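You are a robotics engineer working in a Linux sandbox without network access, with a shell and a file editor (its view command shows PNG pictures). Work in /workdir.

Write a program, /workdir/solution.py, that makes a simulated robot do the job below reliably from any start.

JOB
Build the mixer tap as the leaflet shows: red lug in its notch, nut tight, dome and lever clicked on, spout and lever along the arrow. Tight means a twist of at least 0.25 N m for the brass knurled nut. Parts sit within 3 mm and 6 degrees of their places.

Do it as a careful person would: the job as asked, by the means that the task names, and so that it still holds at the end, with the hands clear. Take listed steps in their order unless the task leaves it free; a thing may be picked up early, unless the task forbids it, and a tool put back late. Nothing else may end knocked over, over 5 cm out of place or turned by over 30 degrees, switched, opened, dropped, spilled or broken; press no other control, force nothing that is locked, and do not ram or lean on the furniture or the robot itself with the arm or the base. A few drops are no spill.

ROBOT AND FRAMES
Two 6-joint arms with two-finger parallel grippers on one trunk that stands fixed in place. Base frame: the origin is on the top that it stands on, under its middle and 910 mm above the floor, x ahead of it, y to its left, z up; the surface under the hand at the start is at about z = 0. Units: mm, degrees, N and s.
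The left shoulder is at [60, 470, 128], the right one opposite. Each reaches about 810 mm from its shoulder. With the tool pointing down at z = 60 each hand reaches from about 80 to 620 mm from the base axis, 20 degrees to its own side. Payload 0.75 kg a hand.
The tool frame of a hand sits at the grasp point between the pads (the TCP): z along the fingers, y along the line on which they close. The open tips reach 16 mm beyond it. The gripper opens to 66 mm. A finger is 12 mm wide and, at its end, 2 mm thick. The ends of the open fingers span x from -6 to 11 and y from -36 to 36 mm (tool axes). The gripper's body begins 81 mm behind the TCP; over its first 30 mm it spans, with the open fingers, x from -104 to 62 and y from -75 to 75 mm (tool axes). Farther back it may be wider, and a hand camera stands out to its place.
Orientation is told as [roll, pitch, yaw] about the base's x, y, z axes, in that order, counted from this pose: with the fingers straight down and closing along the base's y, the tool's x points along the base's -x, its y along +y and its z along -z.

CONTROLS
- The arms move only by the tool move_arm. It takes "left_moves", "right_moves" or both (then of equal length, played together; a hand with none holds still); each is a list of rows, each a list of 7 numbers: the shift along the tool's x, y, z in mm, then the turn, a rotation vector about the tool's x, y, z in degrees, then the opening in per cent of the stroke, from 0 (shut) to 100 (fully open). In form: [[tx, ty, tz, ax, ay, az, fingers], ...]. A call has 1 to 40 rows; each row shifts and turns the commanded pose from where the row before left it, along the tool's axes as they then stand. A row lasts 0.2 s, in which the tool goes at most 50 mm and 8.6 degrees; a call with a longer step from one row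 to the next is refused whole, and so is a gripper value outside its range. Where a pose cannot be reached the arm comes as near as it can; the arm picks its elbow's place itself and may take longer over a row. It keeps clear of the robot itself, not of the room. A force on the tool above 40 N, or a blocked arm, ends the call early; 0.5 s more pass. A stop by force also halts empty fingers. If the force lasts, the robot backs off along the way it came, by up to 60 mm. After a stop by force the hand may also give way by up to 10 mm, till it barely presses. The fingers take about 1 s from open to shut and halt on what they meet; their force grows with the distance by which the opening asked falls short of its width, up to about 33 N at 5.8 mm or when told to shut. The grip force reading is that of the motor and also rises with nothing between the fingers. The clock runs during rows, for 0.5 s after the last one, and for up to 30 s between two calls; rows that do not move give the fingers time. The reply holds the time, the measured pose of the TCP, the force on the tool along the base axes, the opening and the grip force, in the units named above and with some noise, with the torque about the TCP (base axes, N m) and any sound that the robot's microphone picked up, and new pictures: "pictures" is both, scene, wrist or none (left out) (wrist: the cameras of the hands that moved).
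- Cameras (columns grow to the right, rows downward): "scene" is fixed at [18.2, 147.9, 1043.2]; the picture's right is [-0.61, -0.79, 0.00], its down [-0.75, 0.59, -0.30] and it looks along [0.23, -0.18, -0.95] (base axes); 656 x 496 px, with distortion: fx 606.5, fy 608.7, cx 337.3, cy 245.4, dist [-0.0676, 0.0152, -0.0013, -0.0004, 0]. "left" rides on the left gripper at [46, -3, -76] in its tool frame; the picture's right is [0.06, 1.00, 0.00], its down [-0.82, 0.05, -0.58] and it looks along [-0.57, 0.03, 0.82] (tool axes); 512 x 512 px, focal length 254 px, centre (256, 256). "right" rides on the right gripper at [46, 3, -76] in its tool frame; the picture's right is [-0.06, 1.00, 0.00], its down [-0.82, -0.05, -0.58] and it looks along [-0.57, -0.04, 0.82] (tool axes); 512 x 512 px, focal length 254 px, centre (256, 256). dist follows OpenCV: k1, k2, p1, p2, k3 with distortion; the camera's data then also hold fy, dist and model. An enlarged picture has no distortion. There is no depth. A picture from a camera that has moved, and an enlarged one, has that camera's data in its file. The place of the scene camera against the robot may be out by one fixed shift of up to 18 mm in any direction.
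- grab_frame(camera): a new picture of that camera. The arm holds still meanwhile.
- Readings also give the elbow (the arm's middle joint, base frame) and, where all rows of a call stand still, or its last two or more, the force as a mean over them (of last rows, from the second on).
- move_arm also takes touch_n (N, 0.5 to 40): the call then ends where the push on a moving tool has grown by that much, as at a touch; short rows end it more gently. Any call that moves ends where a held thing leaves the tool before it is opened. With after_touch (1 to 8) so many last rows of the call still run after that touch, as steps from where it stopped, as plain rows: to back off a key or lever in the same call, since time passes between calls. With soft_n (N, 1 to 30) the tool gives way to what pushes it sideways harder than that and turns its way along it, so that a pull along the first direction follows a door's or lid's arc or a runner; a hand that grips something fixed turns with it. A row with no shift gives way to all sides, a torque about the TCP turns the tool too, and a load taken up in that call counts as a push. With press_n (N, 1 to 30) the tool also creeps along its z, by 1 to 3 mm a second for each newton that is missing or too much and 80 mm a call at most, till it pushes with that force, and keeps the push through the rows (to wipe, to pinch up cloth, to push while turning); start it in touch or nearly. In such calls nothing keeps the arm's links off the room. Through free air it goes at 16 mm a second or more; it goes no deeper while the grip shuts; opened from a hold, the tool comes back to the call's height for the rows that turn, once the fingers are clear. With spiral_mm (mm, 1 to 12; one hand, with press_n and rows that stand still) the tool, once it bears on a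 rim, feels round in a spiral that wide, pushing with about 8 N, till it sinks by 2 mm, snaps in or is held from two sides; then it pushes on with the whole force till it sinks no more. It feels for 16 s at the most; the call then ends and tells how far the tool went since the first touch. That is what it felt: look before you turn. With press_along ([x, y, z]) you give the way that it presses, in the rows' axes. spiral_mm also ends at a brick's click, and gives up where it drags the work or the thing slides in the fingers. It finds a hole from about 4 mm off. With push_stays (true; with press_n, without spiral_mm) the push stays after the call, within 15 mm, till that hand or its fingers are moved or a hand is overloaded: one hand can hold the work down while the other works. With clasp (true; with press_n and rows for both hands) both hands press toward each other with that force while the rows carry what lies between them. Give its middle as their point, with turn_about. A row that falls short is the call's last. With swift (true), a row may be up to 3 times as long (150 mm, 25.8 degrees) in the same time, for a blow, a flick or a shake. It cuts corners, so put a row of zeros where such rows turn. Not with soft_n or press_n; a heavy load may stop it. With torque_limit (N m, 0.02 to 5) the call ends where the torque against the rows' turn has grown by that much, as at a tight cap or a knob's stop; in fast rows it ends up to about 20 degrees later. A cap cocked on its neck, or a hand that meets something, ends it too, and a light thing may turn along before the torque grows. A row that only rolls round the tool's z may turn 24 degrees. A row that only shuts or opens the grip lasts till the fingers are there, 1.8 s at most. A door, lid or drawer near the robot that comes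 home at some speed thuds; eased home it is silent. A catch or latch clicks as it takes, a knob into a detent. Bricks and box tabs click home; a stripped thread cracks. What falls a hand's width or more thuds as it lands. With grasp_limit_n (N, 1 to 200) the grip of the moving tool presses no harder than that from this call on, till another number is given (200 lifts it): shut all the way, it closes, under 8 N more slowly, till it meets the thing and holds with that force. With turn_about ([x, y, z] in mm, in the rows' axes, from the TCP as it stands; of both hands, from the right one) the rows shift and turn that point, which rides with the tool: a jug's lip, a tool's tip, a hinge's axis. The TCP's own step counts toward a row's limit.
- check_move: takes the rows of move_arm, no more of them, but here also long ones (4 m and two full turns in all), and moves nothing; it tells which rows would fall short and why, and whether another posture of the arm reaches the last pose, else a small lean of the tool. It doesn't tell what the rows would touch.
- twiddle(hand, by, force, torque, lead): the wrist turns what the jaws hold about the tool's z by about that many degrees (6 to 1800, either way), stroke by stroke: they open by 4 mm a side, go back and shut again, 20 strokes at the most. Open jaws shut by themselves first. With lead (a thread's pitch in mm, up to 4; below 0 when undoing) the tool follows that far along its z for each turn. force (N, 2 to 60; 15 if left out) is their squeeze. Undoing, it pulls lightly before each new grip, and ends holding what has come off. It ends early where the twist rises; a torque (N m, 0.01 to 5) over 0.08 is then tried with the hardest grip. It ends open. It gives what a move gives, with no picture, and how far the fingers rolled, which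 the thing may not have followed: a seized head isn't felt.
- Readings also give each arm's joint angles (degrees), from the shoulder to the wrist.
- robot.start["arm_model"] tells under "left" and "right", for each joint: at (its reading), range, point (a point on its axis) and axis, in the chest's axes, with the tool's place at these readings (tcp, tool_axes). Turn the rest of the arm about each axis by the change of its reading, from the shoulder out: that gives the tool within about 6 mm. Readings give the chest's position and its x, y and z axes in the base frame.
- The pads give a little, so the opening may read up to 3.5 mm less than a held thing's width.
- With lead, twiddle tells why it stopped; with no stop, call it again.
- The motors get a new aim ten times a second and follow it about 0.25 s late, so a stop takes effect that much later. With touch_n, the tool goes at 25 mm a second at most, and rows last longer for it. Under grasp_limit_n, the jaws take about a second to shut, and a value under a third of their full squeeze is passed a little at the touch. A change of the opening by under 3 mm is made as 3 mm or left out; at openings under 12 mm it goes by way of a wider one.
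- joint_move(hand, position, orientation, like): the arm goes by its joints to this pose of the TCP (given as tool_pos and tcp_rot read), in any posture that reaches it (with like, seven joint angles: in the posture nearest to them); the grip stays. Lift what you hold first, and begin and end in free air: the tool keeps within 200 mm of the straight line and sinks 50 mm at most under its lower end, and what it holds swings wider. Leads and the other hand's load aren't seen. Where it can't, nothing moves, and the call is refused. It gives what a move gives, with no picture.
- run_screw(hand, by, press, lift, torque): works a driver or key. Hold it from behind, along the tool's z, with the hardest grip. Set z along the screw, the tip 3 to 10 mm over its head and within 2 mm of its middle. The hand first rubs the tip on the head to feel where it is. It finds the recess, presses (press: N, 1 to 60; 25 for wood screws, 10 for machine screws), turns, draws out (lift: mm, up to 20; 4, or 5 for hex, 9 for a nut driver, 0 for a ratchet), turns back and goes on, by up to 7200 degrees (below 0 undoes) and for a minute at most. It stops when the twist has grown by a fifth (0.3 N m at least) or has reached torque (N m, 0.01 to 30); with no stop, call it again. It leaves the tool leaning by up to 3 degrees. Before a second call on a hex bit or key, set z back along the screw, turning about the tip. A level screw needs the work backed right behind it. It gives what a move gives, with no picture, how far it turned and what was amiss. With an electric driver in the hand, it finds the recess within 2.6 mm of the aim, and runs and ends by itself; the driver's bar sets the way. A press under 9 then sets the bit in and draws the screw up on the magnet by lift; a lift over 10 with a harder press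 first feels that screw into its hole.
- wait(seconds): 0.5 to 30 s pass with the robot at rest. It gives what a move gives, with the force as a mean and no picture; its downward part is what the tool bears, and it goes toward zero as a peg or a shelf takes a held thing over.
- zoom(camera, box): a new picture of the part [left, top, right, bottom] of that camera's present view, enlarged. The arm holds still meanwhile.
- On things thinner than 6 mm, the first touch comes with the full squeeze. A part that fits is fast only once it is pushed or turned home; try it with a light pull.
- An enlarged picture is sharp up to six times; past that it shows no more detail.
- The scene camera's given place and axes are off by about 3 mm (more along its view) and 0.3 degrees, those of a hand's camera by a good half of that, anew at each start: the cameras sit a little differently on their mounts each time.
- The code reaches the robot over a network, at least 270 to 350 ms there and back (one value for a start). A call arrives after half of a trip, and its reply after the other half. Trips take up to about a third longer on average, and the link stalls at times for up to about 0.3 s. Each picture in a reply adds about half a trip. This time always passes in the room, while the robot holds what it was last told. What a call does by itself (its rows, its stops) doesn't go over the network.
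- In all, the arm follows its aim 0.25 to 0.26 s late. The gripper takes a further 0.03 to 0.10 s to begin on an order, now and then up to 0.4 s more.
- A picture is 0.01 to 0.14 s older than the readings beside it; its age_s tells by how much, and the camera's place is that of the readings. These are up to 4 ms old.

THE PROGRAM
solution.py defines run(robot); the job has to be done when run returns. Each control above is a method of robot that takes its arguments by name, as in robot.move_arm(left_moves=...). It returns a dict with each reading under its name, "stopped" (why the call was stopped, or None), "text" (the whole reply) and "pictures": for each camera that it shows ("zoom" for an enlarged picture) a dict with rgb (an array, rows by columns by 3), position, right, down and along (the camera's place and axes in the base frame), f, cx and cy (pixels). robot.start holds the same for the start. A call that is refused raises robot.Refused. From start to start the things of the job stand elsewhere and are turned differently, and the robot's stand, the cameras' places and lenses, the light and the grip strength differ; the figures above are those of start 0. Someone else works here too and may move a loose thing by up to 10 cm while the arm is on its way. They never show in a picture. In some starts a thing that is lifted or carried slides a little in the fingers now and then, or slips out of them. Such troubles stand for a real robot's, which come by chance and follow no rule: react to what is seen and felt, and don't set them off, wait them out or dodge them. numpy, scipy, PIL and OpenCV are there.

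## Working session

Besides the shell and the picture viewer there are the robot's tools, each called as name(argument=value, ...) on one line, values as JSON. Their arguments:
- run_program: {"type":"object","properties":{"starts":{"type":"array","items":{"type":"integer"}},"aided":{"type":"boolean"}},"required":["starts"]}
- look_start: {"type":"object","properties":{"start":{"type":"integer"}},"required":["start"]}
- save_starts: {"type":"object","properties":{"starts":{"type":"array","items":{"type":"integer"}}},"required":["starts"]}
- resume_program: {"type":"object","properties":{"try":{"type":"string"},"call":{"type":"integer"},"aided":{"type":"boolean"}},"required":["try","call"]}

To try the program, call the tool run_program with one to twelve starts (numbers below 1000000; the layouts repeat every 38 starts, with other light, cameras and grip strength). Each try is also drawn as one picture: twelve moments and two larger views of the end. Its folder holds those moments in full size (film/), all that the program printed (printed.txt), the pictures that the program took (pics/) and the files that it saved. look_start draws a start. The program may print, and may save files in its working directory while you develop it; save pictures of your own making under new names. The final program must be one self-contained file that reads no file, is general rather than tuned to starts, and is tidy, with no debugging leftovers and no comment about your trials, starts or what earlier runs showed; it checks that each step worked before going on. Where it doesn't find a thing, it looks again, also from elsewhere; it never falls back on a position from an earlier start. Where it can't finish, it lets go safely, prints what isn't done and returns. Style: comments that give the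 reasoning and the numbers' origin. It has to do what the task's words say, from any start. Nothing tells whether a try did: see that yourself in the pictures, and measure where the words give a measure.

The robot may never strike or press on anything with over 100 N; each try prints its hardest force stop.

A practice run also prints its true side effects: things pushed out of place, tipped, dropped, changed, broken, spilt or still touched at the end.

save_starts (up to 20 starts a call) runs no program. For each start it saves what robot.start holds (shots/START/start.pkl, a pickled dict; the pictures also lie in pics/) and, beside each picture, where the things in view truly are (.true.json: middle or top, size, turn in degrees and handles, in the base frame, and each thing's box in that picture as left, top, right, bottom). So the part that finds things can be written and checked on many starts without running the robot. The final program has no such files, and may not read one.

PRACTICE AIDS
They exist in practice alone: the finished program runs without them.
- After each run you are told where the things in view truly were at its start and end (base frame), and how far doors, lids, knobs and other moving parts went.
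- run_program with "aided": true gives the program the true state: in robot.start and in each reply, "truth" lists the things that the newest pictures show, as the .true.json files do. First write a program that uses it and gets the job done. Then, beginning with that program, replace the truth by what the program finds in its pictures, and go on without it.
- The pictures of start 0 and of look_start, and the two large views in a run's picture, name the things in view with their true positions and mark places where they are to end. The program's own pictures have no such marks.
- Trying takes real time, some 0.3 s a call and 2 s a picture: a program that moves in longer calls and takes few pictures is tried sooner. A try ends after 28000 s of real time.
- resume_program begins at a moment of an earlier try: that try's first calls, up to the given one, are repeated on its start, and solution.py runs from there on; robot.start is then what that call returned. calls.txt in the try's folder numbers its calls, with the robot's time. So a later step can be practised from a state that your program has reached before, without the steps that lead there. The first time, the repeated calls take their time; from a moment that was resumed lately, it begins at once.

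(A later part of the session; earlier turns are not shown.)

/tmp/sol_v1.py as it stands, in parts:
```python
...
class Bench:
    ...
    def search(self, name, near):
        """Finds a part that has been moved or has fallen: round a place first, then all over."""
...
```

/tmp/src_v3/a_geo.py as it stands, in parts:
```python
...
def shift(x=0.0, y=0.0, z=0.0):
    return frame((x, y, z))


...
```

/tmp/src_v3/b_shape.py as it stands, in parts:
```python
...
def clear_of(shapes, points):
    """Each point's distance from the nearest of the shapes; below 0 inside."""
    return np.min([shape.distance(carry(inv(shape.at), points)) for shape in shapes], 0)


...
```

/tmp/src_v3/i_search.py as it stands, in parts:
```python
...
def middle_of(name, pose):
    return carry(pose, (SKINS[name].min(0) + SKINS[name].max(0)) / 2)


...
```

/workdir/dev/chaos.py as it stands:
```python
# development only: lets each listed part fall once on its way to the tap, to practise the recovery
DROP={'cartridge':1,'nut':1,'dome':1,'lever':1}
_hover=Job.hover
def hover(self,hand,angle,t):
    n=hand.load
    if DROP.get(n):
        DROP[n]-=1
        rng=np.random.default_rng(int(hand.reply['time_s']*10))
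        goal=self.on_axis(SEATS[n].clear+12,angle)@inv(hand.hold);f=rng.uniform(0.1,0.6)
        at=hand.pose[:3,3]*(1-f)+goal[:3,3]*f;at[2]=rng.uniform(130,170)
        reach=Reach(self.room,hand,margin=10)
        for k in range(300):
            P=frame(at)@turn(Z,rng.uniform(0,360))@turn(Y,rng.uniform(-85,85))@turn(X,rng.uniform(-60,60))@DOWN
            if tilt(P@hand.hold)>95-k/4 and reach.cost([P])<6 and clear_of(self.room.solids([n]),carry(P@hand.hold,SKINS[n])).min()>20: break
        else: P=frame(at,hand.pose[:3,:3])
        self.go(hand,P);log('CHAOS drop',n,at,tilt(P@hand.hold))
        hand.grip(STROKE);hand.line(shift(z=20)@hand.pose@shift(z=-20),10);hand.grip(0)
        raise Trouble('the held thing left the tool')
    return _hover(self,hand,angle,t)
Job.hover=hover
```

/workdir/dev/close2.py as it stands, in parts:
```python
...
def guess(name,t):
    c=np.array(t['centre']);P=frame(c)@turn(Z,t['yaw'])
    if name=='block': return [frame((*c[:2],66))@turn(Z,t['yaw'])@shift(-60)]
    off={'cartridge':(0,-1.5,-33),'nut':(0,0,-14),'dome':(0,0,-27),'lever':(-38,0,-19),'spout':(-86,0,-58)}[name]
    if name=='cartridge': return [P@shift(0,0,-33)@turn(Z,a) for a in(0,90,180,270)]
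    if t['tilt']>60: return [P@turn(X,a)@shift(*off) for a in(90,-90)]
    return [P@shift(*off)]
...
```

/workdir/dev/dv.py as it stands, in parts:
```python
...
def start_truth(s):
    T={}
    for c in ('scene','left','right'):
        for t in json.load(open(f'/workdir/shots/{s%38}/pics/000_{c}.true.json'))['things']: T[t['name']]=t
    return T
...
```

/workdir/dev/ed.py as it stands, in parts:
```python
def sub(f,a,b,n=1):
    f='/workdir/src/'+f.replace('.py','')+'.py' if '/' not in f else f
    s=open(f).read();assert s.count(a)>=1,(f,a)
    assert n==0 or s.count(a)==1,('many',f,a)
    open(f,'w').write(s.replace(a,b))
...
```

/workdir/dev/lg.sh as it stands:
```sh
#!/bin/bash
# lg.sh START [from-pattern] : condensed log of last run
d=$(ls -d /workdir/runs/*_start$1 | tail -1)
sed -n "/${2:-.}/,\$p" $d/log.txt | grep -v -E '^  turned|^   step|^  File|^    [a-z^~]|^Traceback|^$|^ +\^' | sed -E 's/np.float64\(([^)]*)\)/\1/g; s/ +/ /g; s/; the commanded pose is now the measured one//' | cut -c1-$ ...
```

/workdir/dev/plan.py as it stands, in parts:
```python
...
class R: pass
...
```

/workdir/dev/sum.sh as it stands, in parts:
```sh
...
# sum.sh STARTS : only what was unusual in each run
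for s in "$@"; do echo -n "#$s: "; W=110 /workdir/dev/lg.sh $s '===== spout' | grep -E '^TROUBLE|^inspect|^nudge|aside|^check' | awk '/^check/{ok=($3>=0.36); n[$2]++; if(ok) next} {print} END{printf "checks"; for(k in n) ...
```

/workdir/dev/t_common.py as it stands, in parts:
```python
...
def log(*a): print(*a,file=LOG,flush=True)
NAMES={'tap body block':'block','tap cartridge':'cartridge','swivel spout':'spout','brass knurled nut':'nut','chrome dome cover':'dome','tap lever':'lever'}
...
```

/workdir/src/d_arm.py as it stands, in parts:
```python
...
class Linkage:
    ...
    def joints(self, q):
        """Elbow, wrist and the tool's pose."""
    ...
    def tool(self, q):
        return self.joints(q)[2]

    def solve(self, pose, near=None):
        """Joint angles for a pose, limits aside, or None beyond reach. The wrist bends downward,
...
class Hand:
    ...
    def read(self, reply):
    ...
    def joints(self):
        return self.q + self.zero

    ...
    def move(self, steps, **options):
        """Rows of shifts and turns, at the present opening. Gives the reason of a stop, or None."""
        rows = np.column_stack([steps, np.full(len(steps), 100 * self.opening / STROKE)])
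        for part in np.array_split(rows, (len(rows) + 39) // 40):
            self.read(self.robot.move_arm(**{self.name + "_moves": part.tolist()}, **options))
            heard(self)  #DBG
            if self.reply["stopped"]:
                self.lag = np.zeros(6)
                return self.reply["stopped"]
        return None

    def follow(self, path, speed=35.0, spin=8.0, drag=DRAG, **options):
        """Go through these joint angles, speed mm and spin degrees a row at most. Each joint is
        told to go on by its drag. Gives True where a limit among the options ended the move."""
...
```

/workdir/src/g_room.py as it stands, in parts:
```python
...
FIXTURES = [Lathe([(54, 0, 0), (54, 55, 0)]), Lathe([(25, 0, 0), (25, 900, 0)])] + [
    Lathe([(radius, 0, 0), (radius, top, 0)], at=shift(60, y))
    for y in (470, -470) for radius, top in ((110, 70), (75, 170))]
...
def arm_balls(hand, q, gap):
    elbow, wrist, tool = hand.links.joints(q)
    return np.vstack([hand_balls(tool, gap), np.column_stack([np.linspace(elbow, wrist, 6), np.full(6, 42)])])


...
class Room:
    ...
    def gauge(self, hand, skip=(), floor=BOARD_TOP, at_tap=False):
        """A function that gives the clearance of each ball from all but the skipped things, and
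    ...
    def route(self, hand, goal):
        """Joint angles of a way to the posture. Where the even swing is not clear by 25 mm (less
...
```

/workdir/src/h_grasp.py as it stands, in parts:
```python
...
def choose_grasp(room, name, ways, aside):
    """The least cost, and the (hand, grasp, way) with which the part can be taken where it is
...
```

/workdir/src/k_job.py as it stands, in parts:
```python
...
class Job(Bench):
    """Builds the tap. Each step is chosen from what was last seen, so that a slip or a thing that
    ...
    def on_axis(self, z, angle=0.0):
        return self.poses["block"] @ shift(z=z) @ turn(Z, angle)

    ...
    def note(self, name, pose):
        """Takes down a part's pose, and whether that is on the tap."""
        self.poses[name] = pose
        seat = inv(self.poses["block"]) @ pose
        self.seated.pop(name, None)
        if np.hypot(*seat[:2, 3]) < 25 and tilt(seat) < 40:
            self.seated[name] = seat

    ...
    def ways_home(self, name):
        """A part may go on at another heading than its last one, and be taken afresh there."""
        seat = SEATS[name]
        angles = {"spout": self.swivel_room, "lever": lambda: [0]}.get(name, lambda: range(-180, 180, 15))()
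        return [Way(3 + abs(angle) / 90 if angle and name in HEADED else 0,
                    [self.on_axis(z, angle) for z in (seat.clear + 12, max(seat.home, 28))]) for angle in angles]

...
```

run_program(starts=[156,192,179,147])

```text
start 156: the program ran to its end; ended at 1112 s after 433 calls; force stops 0; side effects: none; picture: runs/056_start156/film.png
truly, at the start (base frame, mm): tap body block middle [226.0, -80.0, 84.0], turned -178.0 degrees; tap cartridge middle [318.0, 94.0, 42.0], turned -14.0 degrees; swivel spout middle [273.0, -244.0, 33.0], turned 168.0 degrees; brass knurled nut middle [393.0, 350.0, 19.0], turned -12.0 degrees; chrome dome cover middle [279.0, 181.0, 36.0], turned -86.0 degrees; tap lever middle [230.0, 386.0, 19.0], turned -17.0 degrees; tap parts board middle [288.0, -14.0, 40.0], turned -86.0 degrees; tap leaflet middle [595.0, -3.0, 133.0], turned -82.0 degrees
truly, at the end (base frame, mm): tap body block middle [232.0, -74.0, 84.0], turned -176.0 degrees; tap cartridge middle [292.0, -68.0, 164.0], turned -176.0 degrees; swivel spout middle [206.0, -75.0, 133.0], turned -176.0 degrees; chrome dome cover middle [292.0, -70.0, 157.0], turned 23.0 degrees; tap lever middle [254.0, -74.0, 205.0], turned -174.0 degrees
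Trying again: a pose is out of reach.
The nut is tight at 0.52 N m.
Trying again: a pose is out of reach.
Trying again: a pose is out of reach.
Trying again: no clear way (chaos).
The tap is built.

start 192: the program ran to its end; ended at 1729 s after 701 calls; force stops 1, the hardest at 50 N; side effects: none; picture: runs/056_start192/film.png
truly, at the start (base frame, mm): tap body block middle [311.0, -44.0, 84.0], turned 130.0 degrees; tap cartridge middle [137.0, 216.0, 42.0], turned 67.0 degrees; swivel spout middle [315.0, -331.0, 25.0], turned -67.0 degrees; brass knurled nut middle [272.0, 260.0, 23.0], turned -61.0 degrees; chrome dome cover middle [321.0, 180.0, 36.0], turned -168.0 degrees; tap lever middle [388.0, 283.0, 28.0], turned 156.0 degrees; tap parts board middle [285.0, -31.0, 40.0], turned -87.0 degrees; tap leaflet middle [587.0, 4.0, 133.0], turned -95.0 degrees
truly, at the end (base frame, mm): tap body block middle [314.0, -45.0, 84.0], turned 130.0 degrees; tap cartridge middle [354.0, -91.0, 164.0], turned 128.0 degrees; swivel spout middle [298.0, -25.0, 133.0], turned 130.0 degrees; brass knurled nut middle [353.0, -91.0, 161.0], turned -129.0 degrees; chrome dome cover middle [353.0, -91.0, 157.0], turned 6.0 degrees; tap lever middle [329.0, -63.0, 205.0], turned 130.0 degrees
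Trying again: stopped in row 5 (left hand): the held thing left the tool; the commanded pose is now the measured one.
The cartridge is not in the fingers.
Trying again: stopped in row 5 (left hand): the held thing left the tool; the commanded pose is now the measured one.
The cartridge is not in the fingers.
Trying again: stopped in row 24 (right hand): the force on the tool passed its limit at 50 N (the readings are from after the stop); the commanded pose is now the measured one.
Trying again: the cartridge does not go down.
Trying again: a pose is out of reach.
The nut is tight at 0.51 N m.
Trying again: stopped in row 5 (left hand): the held thing left the tool; the commanded pose is now the measured one.
The dome is not in the fingers.
Trying again: stopped in row 5 (left hand): the held thing left the tool; the commanded pose is now the measured one.
The lever is not in the fingers.
Trying again: a pose is out of reach.
Trying again: no clear way (chaos).
The tap is built.

start 179: the program ran to its end; ended at 1769 s after 698 calls; force stops 0; side effects: none; picture: runs/056_start179/film.png
truly, at the start (base frame, mm): tap body block middle [233.0, -72.0, 84.0], turned -177.0 degrees; tap cartridge middle [89.0, 291.0, 18.0], turned 90.0 degrees; swivel spout middle [281.0, -315.0, 25.0], turned 118.0 degrees; brass knurled nut middle [255.0, 333.0, 19.0], turned -143.0 degrees; chrome dome cover middle [181.0, 177.0, 36.0], turned 173.0 degrees; tap lever middle [340.0, 240.0, 28.0], turned 9.0 degrees; tap parts board middle [265.0, -26.0, 40.0], turned -94.0 degrees; tap leaflet middle [599.0, -95.0, 133.0], turned -87.0 degrees
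truly, at the end (base frame, mm): tap body block middle [237.0, -70.0, 84.0], turned -177.0 degrees; tap cartridge middle [297.0, -65.0, 164.0], turned -177.0 degrees; swivel spout middle [212.0, -73.0, 133.0], turned -175.0 degrees; brass knurled nut middle [297.0, -66.0, 161.0], turned -101.0 degrees; chrome dome cover middle [297.0, -66.0, 157.0], turned 86.0 degrees; tap lever middle [259.0, -68.0, 205.0], turned -178.0 degrees
Trying again: stopped in row 13 (right hand): the held thing left the tool; the commanded pose is now the measured one.
The spout is not in the fingers.
Trying again: stopped in row 7 (right hand): the held thing left the tool; the commanded pose is now the measured one.
The spout is not in the fingers.
Trying again: the robot keeps its arm from going there.
Trying again: the robot keeps its arm from going there.
Trying again: the robot keeps its arm from going there.
Trying again: the robot keeps its arm from going there.
Trying again: the robot keeps its arm from going there.
Trying again: the robot keeps its arm from going there.
Trying again: stopped in row 6 (left hand): the held thing left the tool; the commanded pose is now the measured one.
The nut is not in the fingers.
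Trying again: the nut is not where it should be.
The nut is tight at 0.55 N m.
Trying again: a pose is out of reach.
Trying again: stopped in row 6 (right hand): the held thing left the tool; the commanded pose is now the measured one.
The dome is not in the fingers.
Trying again: stopped in row 7 (left hand): the held thing left the tool; the commanded pose is now the measured one.
The dome is not in the fingers.
Trying again: a pose is out of reach.
Trying again: no clear way (chaos).
The tap is built.

start 147: the program ran to its end; ended at 1197 s after 468 calls; force stops 0; side effects: none; picture: runs/056_start147/film.png
truly, at the start (base frame, mm): tap body block middle [194.0, -76.0, 80.0], turned -177.0 degrees; tap cartridge middle [147.0, 50.0, 42.0], turned -70.0 degrees; swivel spout middle [245.0, -226.0, 30.0], turned 22.0 degrees; brass knurled nut middle [240.0, 372.0, 14.0], turned -27.0 degrees; chrome dome cover middle [304.0, 101.0, 36.0], turned 155.0 degrees; tap lever middle [411.0, 373.0, 13.0], turned 90.0 degrees; tap parts board middle [290.0, -12.0, 40.0], turned -91.0 degrees; tap leaflet middle [595.0, -11.0, 133.0], turned -101.0 degrees
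truly, at the end (base frame, mm): tap body block middle [198.0, -72.0, 80.0], turned -176.0 degrees; tap cartridge middle [254.0, -67.0, 163.0], turned -176.0 degrees; swivel spout middle [170.0, -73.0, 128.0], turned -177.0 degrees; chrome dome cover middle [254.0, -69.0, 156.0], turned 156.0 degrees; tap lever middle [214.0, -70.0, 202.0], turned -178.0 degrees
Trying again: stopped in row 5 (left hand): the held thing left the tool; the commanded pose is now the measured one.
The nut is not in the fingers.
Trying again: a pose is out of reach.
The nut is tight at 0.53 N m.
Trying again: a pose is out of reach.
Trying again: the dome is not where it should be.
Trying again: stopped in row 7 (left hand): the held thing left the tool; the commanded pose is now the measured one.
The lever is not in the fingers.
The tap is built.
```

```bash
cd /workdir; for s in 156 192 179 147; do echo "#$s"; W=100 dev/lg.sh $s '===== nut' | grep -E '^choose lever|CHAOS now|put back|^nudge' | head -14 | sed -E "s/[(),']//g; s/choose //" | tr '\n' '|'; echo; done
```

```text
#156
CHAOS now [67.72 39.59 23.06 -0.17 92.89 -5.4 ] True|CHAOS now [ 59.89 36.3 26.86 18.94 91.22 143.56] True|lever inf None|lever aside 6.53 left 45 lean 15 way 3.0|lever 1.13 right 45 lean 0 way 0|CHAOS now [ 59.07 30.93 30.58 1.19 117.19 26.73] True|put back lever inf inf inf 205 [172.44 79.34 15.28] 1.08 lean 0.24|lever 1.54 right 45 lean 0 way 0|
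#192
CHAOS now [61.54 40.69 26.63 2.24 78.01 -4.29] True|lever inf None|lever aside 7.78 left 45 lean 0 way 5.3|lever 8.72 left 45 lean 32 way 0|lever aside 7.73 left 45 lean 0 way 5.3|lever inf None|lever aside 7.61 left 45 lean 0 way 5.3|lever 8.72 left 45 lean 32 way 0|lever aside 8.23 left 45 lean 0 way 5.3|CHAOS now [ 65.21 41.06 25.66 -9.4 81.95 -167.86] True|put back lever inf inf 25.0 406 [389.72 263.73 21.2 ] 32.84 lean 0.0|lever 7.82 left 45 lean 32 way 0|lever aside 7.32 left 45 lean 0 way 5.3|
#179
CHAOS now [56.31 25.8 29.03 4.14 88.81 -3.46] True|lever 9.0 left 45 lean 45 way 0|lever aside 5.78 left 45 lean 0 way 3.1|lever 2.0 right 45 lean 0 way 0|CHAOS now [ 74.23 50.26 42.64 0.38 87.37 -120.33] False|put back lever 40.85 inf 13.13 176 [224.41 133.82 9. ] 0.0 lean 34.86|put back lever 40.85 inf 7.87 176 [232.09 82.21 9. ] 0.0 lean 35.08|lever 2.66 right 45 lean 10 way 0|
#147
CHAOS now [ 69.71 38.33 25.55 2.59 97.22 163.41] True|CHAOS now [65.83 23.64 31.37 -3.18 97.95 0.35] True|lever 5.55 left 45 lean 35 way 0|lever 5.54 left 45 lean 32 way 0|
```

```bash
cd /workdir; W=135 dev/lg.sh 192 '===== cartridge' | sed '/===== nut/q' | grep -v -E "^<run|^ recognise|^ red|raise|^ press" | awk '/passed its limit/ && !n {n=NR} {a[NR]=$0} END{for(i=n-12;i<=n+14;i++) print a[i]}'; grep -B8 -m1 "Trouble: stopped in row 24" runs/056_start192/log.txt | grep File | sed -E 's/.*line//'
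```

```text
 slid cartridge 0.56
 !! t=400.2 gap=0.0 F=[-2.4 1.9 -0.9] T=[-0.1 -0.06 0.06] stopped in row 5 (left hand): the held thing left the tool []
TROUBLE Trouble('stopped in row 5 (left hand): the held thing left the tool')
inspect cartridge 0.51 0.49 649 mid [ 53. 163. 16.] tilt 93 yaw 6
choose cartridge 20.88 ('left', 35.2, 'lean', 78, 'way', 4.5)
choose cartridge aside 10.09 ('left', 35.2, 'lean', 90, 'way', 9.2)
 refit cartridge 0.64 300 0 [ 1.33 0.25 1.65 -0.25 -2.3 0.87]
 shut cartridge t=446.2 gap=36.5 F=[-0.2 0. 2.7] T=[ 0.01 0. -0.01]
 refit cartridge 0.6 220 0 [ 1.32 1.28 -0.53 -0.73 -1.51 -0.89]
inspect cartridge 0.5 0.5 450 mid [ 49. 158. 18.] tilt 89 yaw 44
choose cartridge 6.5 ('right', 35.2, 'lean', 32, 'way', 0)
 !! t=489.1 gap=57.8 F=[ 0.7 -0.7 -3.2] T=[ 0.09 -0.13 0.05] None ["right hand out of reach, approached as far as the arm can: row 8 (r
 !! t=495.1 gap=57.8 F=[0.6 0. 1. ] T=[ 0.05 -0.12 0.05] stopped in row 24 (right hand): the force on the tool passed its limit at 50 N
TROUBLE Trouble('stopped in row 24 (right hand): the force on the tool passed its limit at 50 N (the readings are from after the stop)'
inspect cartridge 0.68 0.68 457 mid [ 49. 158. 17.] tilt 90 yaw 44
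choose cartridge 10.85 ('left', 35.2, 'lean', 45, 'way', 3.7)
 refit cartridge 0.52 318 0 [ 1.45 -3.37 -1.03 -0.61 0.38 -0.01]
 shut cartridge t=532.8 gap=33.4 F=[ 0.9 -3.2 -0.5] T=[ 0.01 0.05 -0.02]
 wide cartridge 0.43 0.44 0.42 [-0.26 0.59 0.19 0.97 -0.26 0.16]
 refit cartridge 0.43 250 0 [-0.06 0.24 -0.27 0.27 -0.78 0.22]
 slid cartridge 0.63
 wide cartridge 0.44 0.43 0.41 [-1.46 -0.51 1.01 1.13 -0.12 -0.46]
 refit cartridge 0.44 242 0 [ 0.8 0.4 -1.24 0.05 -0.47 0.79]
 block 0.38 530 1 top moved [ 0.42 -0.87 -0.33] [-0.5 0.07 0.68]
 above [ 0.04 -0.59 96.77 -0.27 0.05 -59.67] t=551.4 gap=33.4 F=[ 2. -2.7 -0.3] T=[ 0.01 0.01 -0.01]
 !! t=562.2 gap=33.4 F=[-0.6 1.2 5.1] T=[0.12 0.14 0.03] stopped in row 5 (left hand): it sank and bears again, or is held from two sid
 block 0.36 1698 1 top moved [0.77 0.27 1.16] [ 0.3 0.12 -0.58]
 1405, in go
 1394, in travel
 643, in follow
```

```bash
cd /workdir; grep -m1 "t=489.1" runs/056_start192/log.txt | cut -c60-520; awk '$2>470 && $2<505' runs/056_start192/calls.txt | tr '\n' ';'; ls runs/056_start192/film | tr '\n' ' '; cat > /tmp/rt.py <<'EOF'
exec(open('/workdir/dev/plan.py').read().split('for s in')[0])
s=2
r=R();r.start=pickle.load(open(f'/workdir/shots/{s}/start.pkl','rb'));T={NAMES.get(k,k):v for k,v in start_truth(s).items()}
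j=Job(r)
for n in T:
    if n!='board': j.poses[n+"'s room"*(n=='leaflet')]=guess(n,T[n])[0]
j.note('spout',j.on_axis(9))
L=[];f=open('/workdir/runs/056_start192/pics.pkl','rb')
while True:
    try: L.append(pickle.load(f))
    except EOFError: break
P=[it[0][1] for t,d,it in L if t=='insp cartridge' and abs(middle_of('cartridge',it[0][1])[0]-49)<1.5][0]
j.poses['cartridge']=P
c,(h,g,w)=choose_grasp(j.room,'cartridge',j.ways_home('cartridge'),False);print(c,h.name,(P@g.tool)[:3,3],(P@g.tool)[:3,2])
h.q=h.park;h.opening=h.gap=g.opening
q=h.links.solve(P@g.tool@shift(z=-45));print(q);path=j.room.route(h,q);cl=j.room.gauge(h)
print(len(path))
for k,p in enumerate(path):
    if k>len(path)-22 and k%2==0 or k==len(path)-1:
        b=arm_balls(h,p,g.opening);d=cl(b);e,wr,t=h.links.joints(p);up=np.linspace(h.links.shoulder,e,8)
        print(k,p.round(),t[:3,3].round(),'min',d.min().round(),'ball',d.argmin()-36,b[d.argmin()].round(),'upper',clear_of(FIXTURES[:2],up).min().round())
EOF
python3 /tmp/rt.py
```

```text
0.05] None ["right hand out of reach, approached as far as the arm can: row 8 (row 8: the arm can't take that pose from this posture; short by 5.0 mm and 0.0 degrees)"]
186 470.4 s move_arm;187 473.5 s move_arm;188 473.9 s zoom;189 478.7 s move_arm;190 479.0 s zoom;191 486.5 s move_arm;192 489.1 s move_arm;193 495.1 s move_arm;194 496.7 s move_arm;195 498.9 s move_arm;00_0s.png 01_48s.png 02_128s.png 03_224s.png 04_316s.png 05_442s.png 06_556s.png 07_766s.png 08_1059s.png 09_1310s.png 10_1534s.png 11_1729s.png 9.710394445300558 right [ 57.65 149.74  23.63] [-0.39  0.4  -0.83]
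[ 79.97  41.51  65.14  32.59  56.8  111.41]
39
18 [46.  7. 79. 19. 80. 64.] [ 322. -107.  258.] min 79.0 ball -22 [ 312. -128.  233.    2.] upper 396.0
20 [51. 10. 77. 21. 78. 71.] [299. -67. 251.] min 78.0 ball -22 [286. -87. 227.   2.] upper 381.0
22 [56. 13. 75. 23. 75. 78.] [270. -29. 243.] min 72.0 ball -34 [274.   5. 244.   2.] upper 364.0
24 [61. 16. 73. 25. 73. 84.] [237.   7. 236.] min 42.0 ball -36 [250.  37. 233.   2.] upper 347.0
26 [65. 19. 71. 27. 70. 91.] [200.  39. 227.] min 33.0 ball -36 [214.  69. 224.   2.] upper 328.0
28 [70. 22. 69. 29. 68. 98.] [159.  68. 218.] min 54.0 ball -28 [190.  86. 238.   8.] upper 310.0
30 [ 75.  25.  67.  31.  65. 105.] [114.  93. 209.] min 40.0 ball 0 [ 83.  19. 301.  20.] upper 290.0
32 [ 80.  28.  65.  33.  63. 111.] [ 66. 114. 199.] min 14.0 ball 0 [ 41.  42. 295.  20.] upper 272.0
34 [ 80.  32.  65.  33.  61. 111.] [ 70. 123. 154.] min 27.0 ball 0 [ 44.  58. 253.  20.] upper 255.0
36 [ 80.  37.  65.  33.  59. 111.] [ 73. 129. 108.] min 22.0 ball 7 [177.  23. 161.  26.] upper 240.0
38 [ 80.  42.  65.  33.  57. 111.] [ 75. 132.  61.] min 26.0 ball 7 [178.  27. 119.  26.] upper 227.0
```

```bash
cd /workdir; python3 - <<'EOF'
import glob,re,collections
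rows=[];nxt=collections.Counter()
for f in sorted(glob.glob('runs/0[3-5]*/log.txt')):
    try: calls=[l.split() for l in open(f[:-7]+'calls.txt') if l[0].isdigit()]
    except FileNotFoundError: continue
    ts=[float(c[1]) for c in calls];L=open(f).read().split('\n')
    for i,l in enumerate(L):
        m=re.search(r"t=([\d.]+) .*out of reach, approached as far as the arm can: (rows? [\d, ]+)",l)
        if m and float(m[1]) in ts:
            k=ts.index(float(m[1]));rows.append((m[2].strip(),round(ts[k]-ts[k-1],1)))
            follow=' '.join(L[i+1:i+2]);nxt['force' if 'passed its limit' in follow or 'blocked' in follow else 'Trouble' if 'Traceback' in follow else 'again' if 'out of reach' in follow else 'other']+=1
print(rows[::2]);print(nxt)
EOF
```

```text
[('row 5', 2.2), ('row 3', 1.6), ('row 2', 1.2), ('row 3', 1.7), ('row 1', 2.0), ('row 4', 1.9), ('row 4', 1.9), ('row 1', 1.0), ('row 1', 1.2), ('row 4', 2.0), ('row 4', 1.9), ('row 1', 4.0), ('row 4', 5.5), ('row 4', 5.6), ('row 3', 5.6), ('row 3', 5.9), ('row 1', 6.1), ('row 2', 1.8), ('row 1', 1.0), ('row 1', 1.0), ('row 1', 1.0), ('row 1', 1.0), ('row 4', 2.0), ('row 4', 1.9), ('row 4', 2.0), ('row 8', 2.6)]
Counter({'Trouble': 35, 'again': 8, 'other': 7, 'force': 1})
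```

```bash
cd /workdir; python3 - <<'EOF'
exec(open('/workdir/dev/ed.py').read())
sub('d_arm','''                return self.reply["stopped"]
        return None
''','''                return self.reply["stopped"]
            if "out of reach" in self.reply["text"]:  # the call has ended there; further rows would go astray
                break
        return None
''')
EOF
sed -n '/    def follow/,/return bool/p' src/d_arm.py | tail -12; dev/build.sh dev/chaos.py
```

```text
            aims.append(here + lag)
        steps = steps_along([self.links.tool(q) for q in aims], speed, spin)
        stopped = self.move(steps + [np.zeros(6)], **options)
        if stopped and not (options and "asked" in stopped):
            raise Trouble(stopped)
        if not stopped:
            self.lag = np.clip(aims[-1] - self.q, -self.DRAG, self.DRAG)
        goal = self.links.tool(path[-1])
        if "out of reach" in self.reply["text"] and np.linalg.norm(untwist(inv(goal) @ self.pose)) > 6:
            self.barred.append(goal)
            raise Trouble("the robot keeps its arm from going there")
        return bool(stopped)
```

run_program(starts=[194,200,230,217])

```text
start 194: the program ran to its end; ended at 1760 s after 698 calls; force stops 0; side effects: tap lever was dropped, not set down; tap nut was dropped, not set down; picture: runs/057_start194/film.png
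truly, at the start (base frame, mm): tap body block middle [226.0, -80.0, 84.0], turned -178.0 degrees; tap cartridge middle [318.0, 94.0, 42.0], turned -14.0 degrees; swivel spout middle [273.0, -244.0, 33.0], turned 168.0 degrees; brass knurled nut middle [393.0, 350.0, 19.0], turned -12.0 degrees; chrome dome cover middle [279.0, 181.0, 36.0], turned -86.0 degrees; tap lever middle [230.0, 386.0, 19.0], turned -17.0 degrees; tap parts board middle [288.0, -14.0, 40.0], turned -86.0 degrees; tap leaflet middle [595.0, -3.0, 133.0], turned -82.0 degrees
truly, at the end (base frame, mm): tap body block middle [228.0, -78.0, 84.0], turned -178.0 degrees; tap cartridge middle [289.0, -74.0, 164.0], turned -179.0 degrees; swivel spout middle [203.0, -78.0, 133.0], turned -178.0 degrees; brass knurled nut middle [288.0, -76.0, 161.0], turned -23.0 degrees; chrome dome cover middle [288.0, -76.0, 157.0], turned 148.0 degrees; tap lever middle [251.0, -76.0, 205.0], turned -180.0 degrees
Trying again: the held thing left the tool.
The cartridge is not in the fingers.
Trying again: the held thing left the tool.
The nut is not in the fingers.
The nut is tight at 0.60 N m.
Trying again: the held thing left the tool.
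The dome is not in the fingers.
Trying again: the held thing left the tool.
The lever is not in the fingers.
Trying again: stopped in row 4 (right hand): the held thing left the tool; the commanded pose is now the measured one.
The lever is not in the fingers.
The tap is built.

start 200: the program ran to its end; ended at 2433 s after 965 calls; force stops 0; side effects: tap nut was dropped, not set down; tap cartridge was dropped, not set down; picture: runs/057_start200/film.png
truly, at the start (base frame, mm): tap body block middle [277.0, -82.0, 84.0], turned 61.0 degrees; tap cartridge middle [184.0, 117.0, 42.0], turned -111.0 degrees; swivel spout middle [230.0, -308.0, 30.0], turned -14.0 degrees; brass knurled nut middle [223.0, 298.0, 19.0], turned -91.0 degrees; chrome dome cover middle [283.0, 111.0, 36.0], turned 89.0 degrees; tap lever middle [338.0, 367.0, 19.0], turned 121.0 degrees; tap parts board middle [296.0, -62.0, 40.0], turned -90.0 degrees; tap leaflet middle [597.0, -79.0, 133.0], turned -102.0 degrees
truly, at the end (base frame, mm): tap body block middle [278.0, -77.0, 84.0], turned 60.0 degrees; tap cartridge middle [249.0, -130.0, 164.0], turned 60.0 degrees; swivel spout middle [290.0, -55.0, 133.0], turned 61.0 degrees; brass knurled nut middle [248.0, -129.0, 161.0], turned -82.0 degrees; chrome dome cover middle [248.0, -129.0, 157.0], turned -33.0 degrees; tap lever middle [267.0, -96.0, 205.0], turned 60.0 degrees
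Trying again: stopped in row 6 (right hand): the held thing left the tool; the commanded pose is now the measured one.
The spout is not in the fingers.
Trying again: the held thing left the tool.
The cartridge is not in the fingers.
Trying again: the right arm finds no clear way.
Trying again: the right arm finds no clear way.
Trying again: the robot keeps its arm from going there.
Trying again: the robot keeps its arm from going there.
Trying again: the robot keeps its arm from going there.
Trying again: the robot keeps its arm from going there.
Trying again: the robot keeps its arm from going there.
Trying again: the robot keeps its arm from going there.
Trying again: the robot keeps its arm from going there.
Trying again: the robot keeps its arm from going there.
Trying again: the robot keeps its arm from going there.
Trying again: the robot keeps its arm from going there.
Trying again: the robot keeps its arm from going there.
Trying again: the robot keeps its arm from going there.
Trying again: the robot keeps its arm from going there.
Trying again: the robot keeps its arm from going there.
Trying again: the robot keeps its arm from going there.
Trying again: the robot keeps its arm from going there.
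Trying again: the robot keeps its arm from going there.
Trying again: the robot keeps its arm from going there.
Trying again: the robot keeps its arm from going there.
Trying again: the robot keeps its arm from going there.
Trying again: the held thing left the tool.
The nut is not in the fingers.
The nut is tight at 0.65 N m.
Trying again: the held thing left the tool.
The dome is not in the fingers.
Trying again: the dome is not where it should be.
Trying again: the robot keeps its arm from going there.
Trying again: the left arm finds no clear way.
Trying again: stopped in row 3 (right hand): the held thing left the tool; the commanded pose is now the measured one.
The lever is not in the fingers.
Trying again: the lever is not where it should be.
Trying again: the held thing left the tool.
The lever is not in the fingers.
The tap is built.

start 230: the program ran to its end; ended at 2196 s after 795 calls; force stops 0; side effects: none; picture: runs/057_start230/film.png
truly, at the start (base frame, mm): tap body block middle [311.0, -44.0, 84.0], turned 130.0 degrees; tap cartridge middle [137.0, 216.0, 42.0], turned 67.0 degrees; swivel spout middle [315.0, -331.0, 25.0], turned -67.0 degrees; brass knurled nut middle [272.0, 260.0, 23.0], turned -61.0 degrees; chrome dome cover middle [321.0, 180.0, 36.0], turned -168.0 degrees; tap lever middle [388.0, 283.0, 28.0], turned 156.0 degrees; tap parts board middle [285.0, -31.0, 40.0], turned -87.0 degrees; tap leaflet middle [587.0, 4.0, 133.0], turned -95.0 degrees
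truly, at the end (base frame, mm): 
Trying again: the held thing left the tool.
The cartridge is not in the fingers.
Trying again: the cartridge does not go down.
Trying again: the held thing left the tool.
The nut is not in the fingers.
Stopped: the nut is not home. Not done: nut, dome, lever.

start 217: the program ran to its end; ended at 1898 s after 747 calls; force stops 0; side effects: none; picture: runs/057_start217/film.png
truly, at the start (base frame, mm): tap body block middle [233.0, -72.0, 84.0], turned -177.0 degrees; tap cartridge middle [89.0, 291.0, 18.0], turned 90.0 degrees; swivel spout middle [281.0, -315.0, 25.0], turned 118.0 degrees; brass knurled nut middle [255.0, 333.0, 19.0], turned -143.0 degrees; chrome dome cover middle [181.0, 177.0, 36.0], turned 173.0 degrees; tap lever middle [340.0, 240.0, 28.0], turned 9.0 degrees; tap parts board middle [265.0, -26.0, 40.0], turned -94.0 degrees; tap leaflet middle [599.0, -95.0, 133.0], turned -87.0 degrees
truly, at the end (base frame, mm): tap body block middle [239.0, -67.0, 84.0], turned -176.0 degrees; tap cartridge middle [299.0, -62.0, 164.0], turned -176.0 degrees; swivel spout middle [213.0, -70.0, 133.0], turned -176.0 degrees; brass knurled nut middle [299.0, -63.0, 161.0], turned 137.0 degrees; chrome dome cover middle [299.0, -63.0, 157.0], turned -47.0 degrees; tap lever middle [261.0, -66.0, 205.0], turned -176.0 degrees
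Trying again: the robot keeps its arm from going there.
Trying again: the robot keeps its arm from going there.
Trying again: the robot keeps its arm from going there.
Trying again: the robot keeps its arm from going there.
Trying again: the left arm finds no clear way.
Trying again: the held thing left the tool.
The nut is not in the fingers.
The nut is tight at 0.55 N m.
Trying again: the held thing left the tool.
The dome is not in the fingers.
Trying again: the held thing left the tool.
The lever is not in the fingers.
The tap is built.
```

```bash
cd /workdir; f(){ W=105 dev/lg.sh $1 "$2" | grep -E '^TROUBLE|^inspect|^nudge|^choose|^check|CHAOS|^ !!.*out of reach' | sed -E "s/[(),'\"]//g; s/cartridge/car/; s/inspect/I/; s/choose/C/; s/tilt /t/; s/yaw /y/; s/ mid//; s/lean //; s/\. / /g; s/TROUBLE (Trouble)?/T:/; s/ !!.*/OOR/; s/the robot keeps.*/KEEP/"; }; f 230 '===== nut' | head -30 | tr '\n' '|'; echo; echo; f 200 '===== cartridge' | head -24 | tr '\n' '|'; echo; grep -ho "approached as far.*" runs/057_start200/log.txt | sed -E 's/[0-9.]+/N/g' | cut -c40-170 | sort | uniq -c
```

```text
C nut 5.2 left 48.7 35 way 0|CHAOS drop nut [315.46 103.16 145.48] 116.7|T:the held thing left the tool|I nut 0.65 0.65 785 [483 87 14.] t179 y-86|C nut inf None|C nut aside inf None|I nut 0.63 0.63 783 [483 87 14.] t179 y-86|nudge nut 30.67 left 20 array[-30.78 84.57]|I nut 0.65 0.65 803 [461 163 15.] t180 y-86|C nut inf None|C nut aside inf None|I nut 0.66 0.66 806 [461 164 15.] t179 y-86|nudge nut 28.58 left 20 array[-25  -43.3]|I nut 0.62 0.62 797 [456 137 15.] t179 y-86|C nut inf None|C nut aside inf None|I nut 0.66 0.66 808 [456 137 15.] t179 y-86|nudge nut 28.61 left 20 array[-32.14 -38.3 ]|I nut 0.63 0.63 790 [457 118 14.] t179 y-86|C nut inf None|C nut aside inf None|I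 nut 0.67 0.67 808 [457 118 15.] t180 y-86|nudge nut 29.29 left 20 array[-17.1  -46.98]|I nut 0.6 0.6 795 [458 81 15.] t179 y-87|C nut inf None|C nut aside inf None|I nut 0.63 0.63 805 [459 81 15.] t180 y-86|nudge nut 28.9 left 20 array[-25  43.3]|I nut 0.62 0.62 803 [457 108 15.] t180 y-86|C nut inf None|

C car 1.14 right 35.2 16 way 0|CHAOS drop car [207.94 64.38 145.38] 100.04|T:the held thing left the tool|I car 0.07 0.07 445 [ -1 146 89.] t105 y106|I car 0.11 0.13 454 [247 135 97.] t89 y-178|I car 0.16 0.29 130 [347 20 17.] t122 y150|I car 0.12 0.12 455 [150 216 29.] t96 y89|check car 0.16 [0.34 143 0.08 134 0.08 165 0.25 19 0.13 67] [-0.24 -0.53 57.64 -|I car 0.67 0.67 450 [-71 105 18.] t89 y15|C car 20.58 left 35.2 90 way 0|C car aside 9.62 left 35.2 105 way 8.5|I car 0.68 0.64 614 [-70 106 18.] t90 y-44|C car 6.36 right 35.2 45 way 0|T:the right arm finds no clear way|I car 0.72 0.64 733 [-70 106 18.] t90 y-45|C car 7.4 right 35.2 45 way 0|T:the right arm finds no clear way|I car 0.58 0.53 583 [-71 106 18.] t91 y-44|C car 10.57 left 35.2 45 way 3.7|OOR|T:KEEP|OOR|T:KEEP|OOR|
     21  (row N: the arm would meet the robot's body; short by N mm and N degrees)"]
```

```bash
cd /workdir; ls; ls src dev; wc -l src/*; md5sum solution.py dev/final_v3.py
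```

```text
__pycache__
dev
pics
runs
shots
solution.py
src
start0
v
dev:
absent.py
absent2.py
base.py
blockfits.pkl
brief.sh
build.sh
chaos.py
chaos2.py
chaos3.py
clicks.py
close1.py
close2.py
close3.py
close4.py
closeposes.pkl
det0.py
det1.py
det2.py
det3.py
det4.py
det5.py
det6.py
det7.py
det8.py
det9.py
dv.py
ed.py
err2.py
errmodel.py
ev1.py
final.py
final1.py
final_v1.py
final_v2.py
final_v3.py
geom.py
hooks.py
insp1.py
lay.py
leaf.py
leaf2.py
leaf3.py
leaf4.py
leaf5.py
lg.sh
mem.py
mont.py
nudge.py
ortho.py
par.sh
peek.py
plan.py
plan2.py
plan3.py
plan4.py
plan5.py
plan6.py
post1.py
probe2.py
probe3.py
rim.py
rim2.py
seat.py
seat2.py
showp.py
spoutonly.py
sum.sh
sv.py
swing1.py
swing2.py
swing3.py
swivel.py
t_close.py
t_common.py
t_fric.py
t_probe.py
t_settle.py
t_survey.py
t_x1.py
tab.py
tips.py
yaws.sh

src:
a_doc.py
a_geo.py
b_shape.py
c_fit.py
d_arm.py
e_parts.py
f_calib.py
g_room.py
h_grasp.py
i_search.py
j_bench.py
k_job.py
     7 src/a_doc.py
    92 src/a_geo.py
   190 src/b_shape.py
   155 src/c_fit.py
   296 src/d_arm.py
    51 src/e_parts.py
    53 src/f_calib.py
   105 src/g_room.py
   215 src/h_grasp.py
   191 src/i_search.py
   251 src/j_bench.py
   745 src/k_job.py
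  2351 total
8b9fefdce131b5126b75e06cad7b26af  solution.py
2a279b7576e18215b2206085be5d576a  dev/final_v3.py
```

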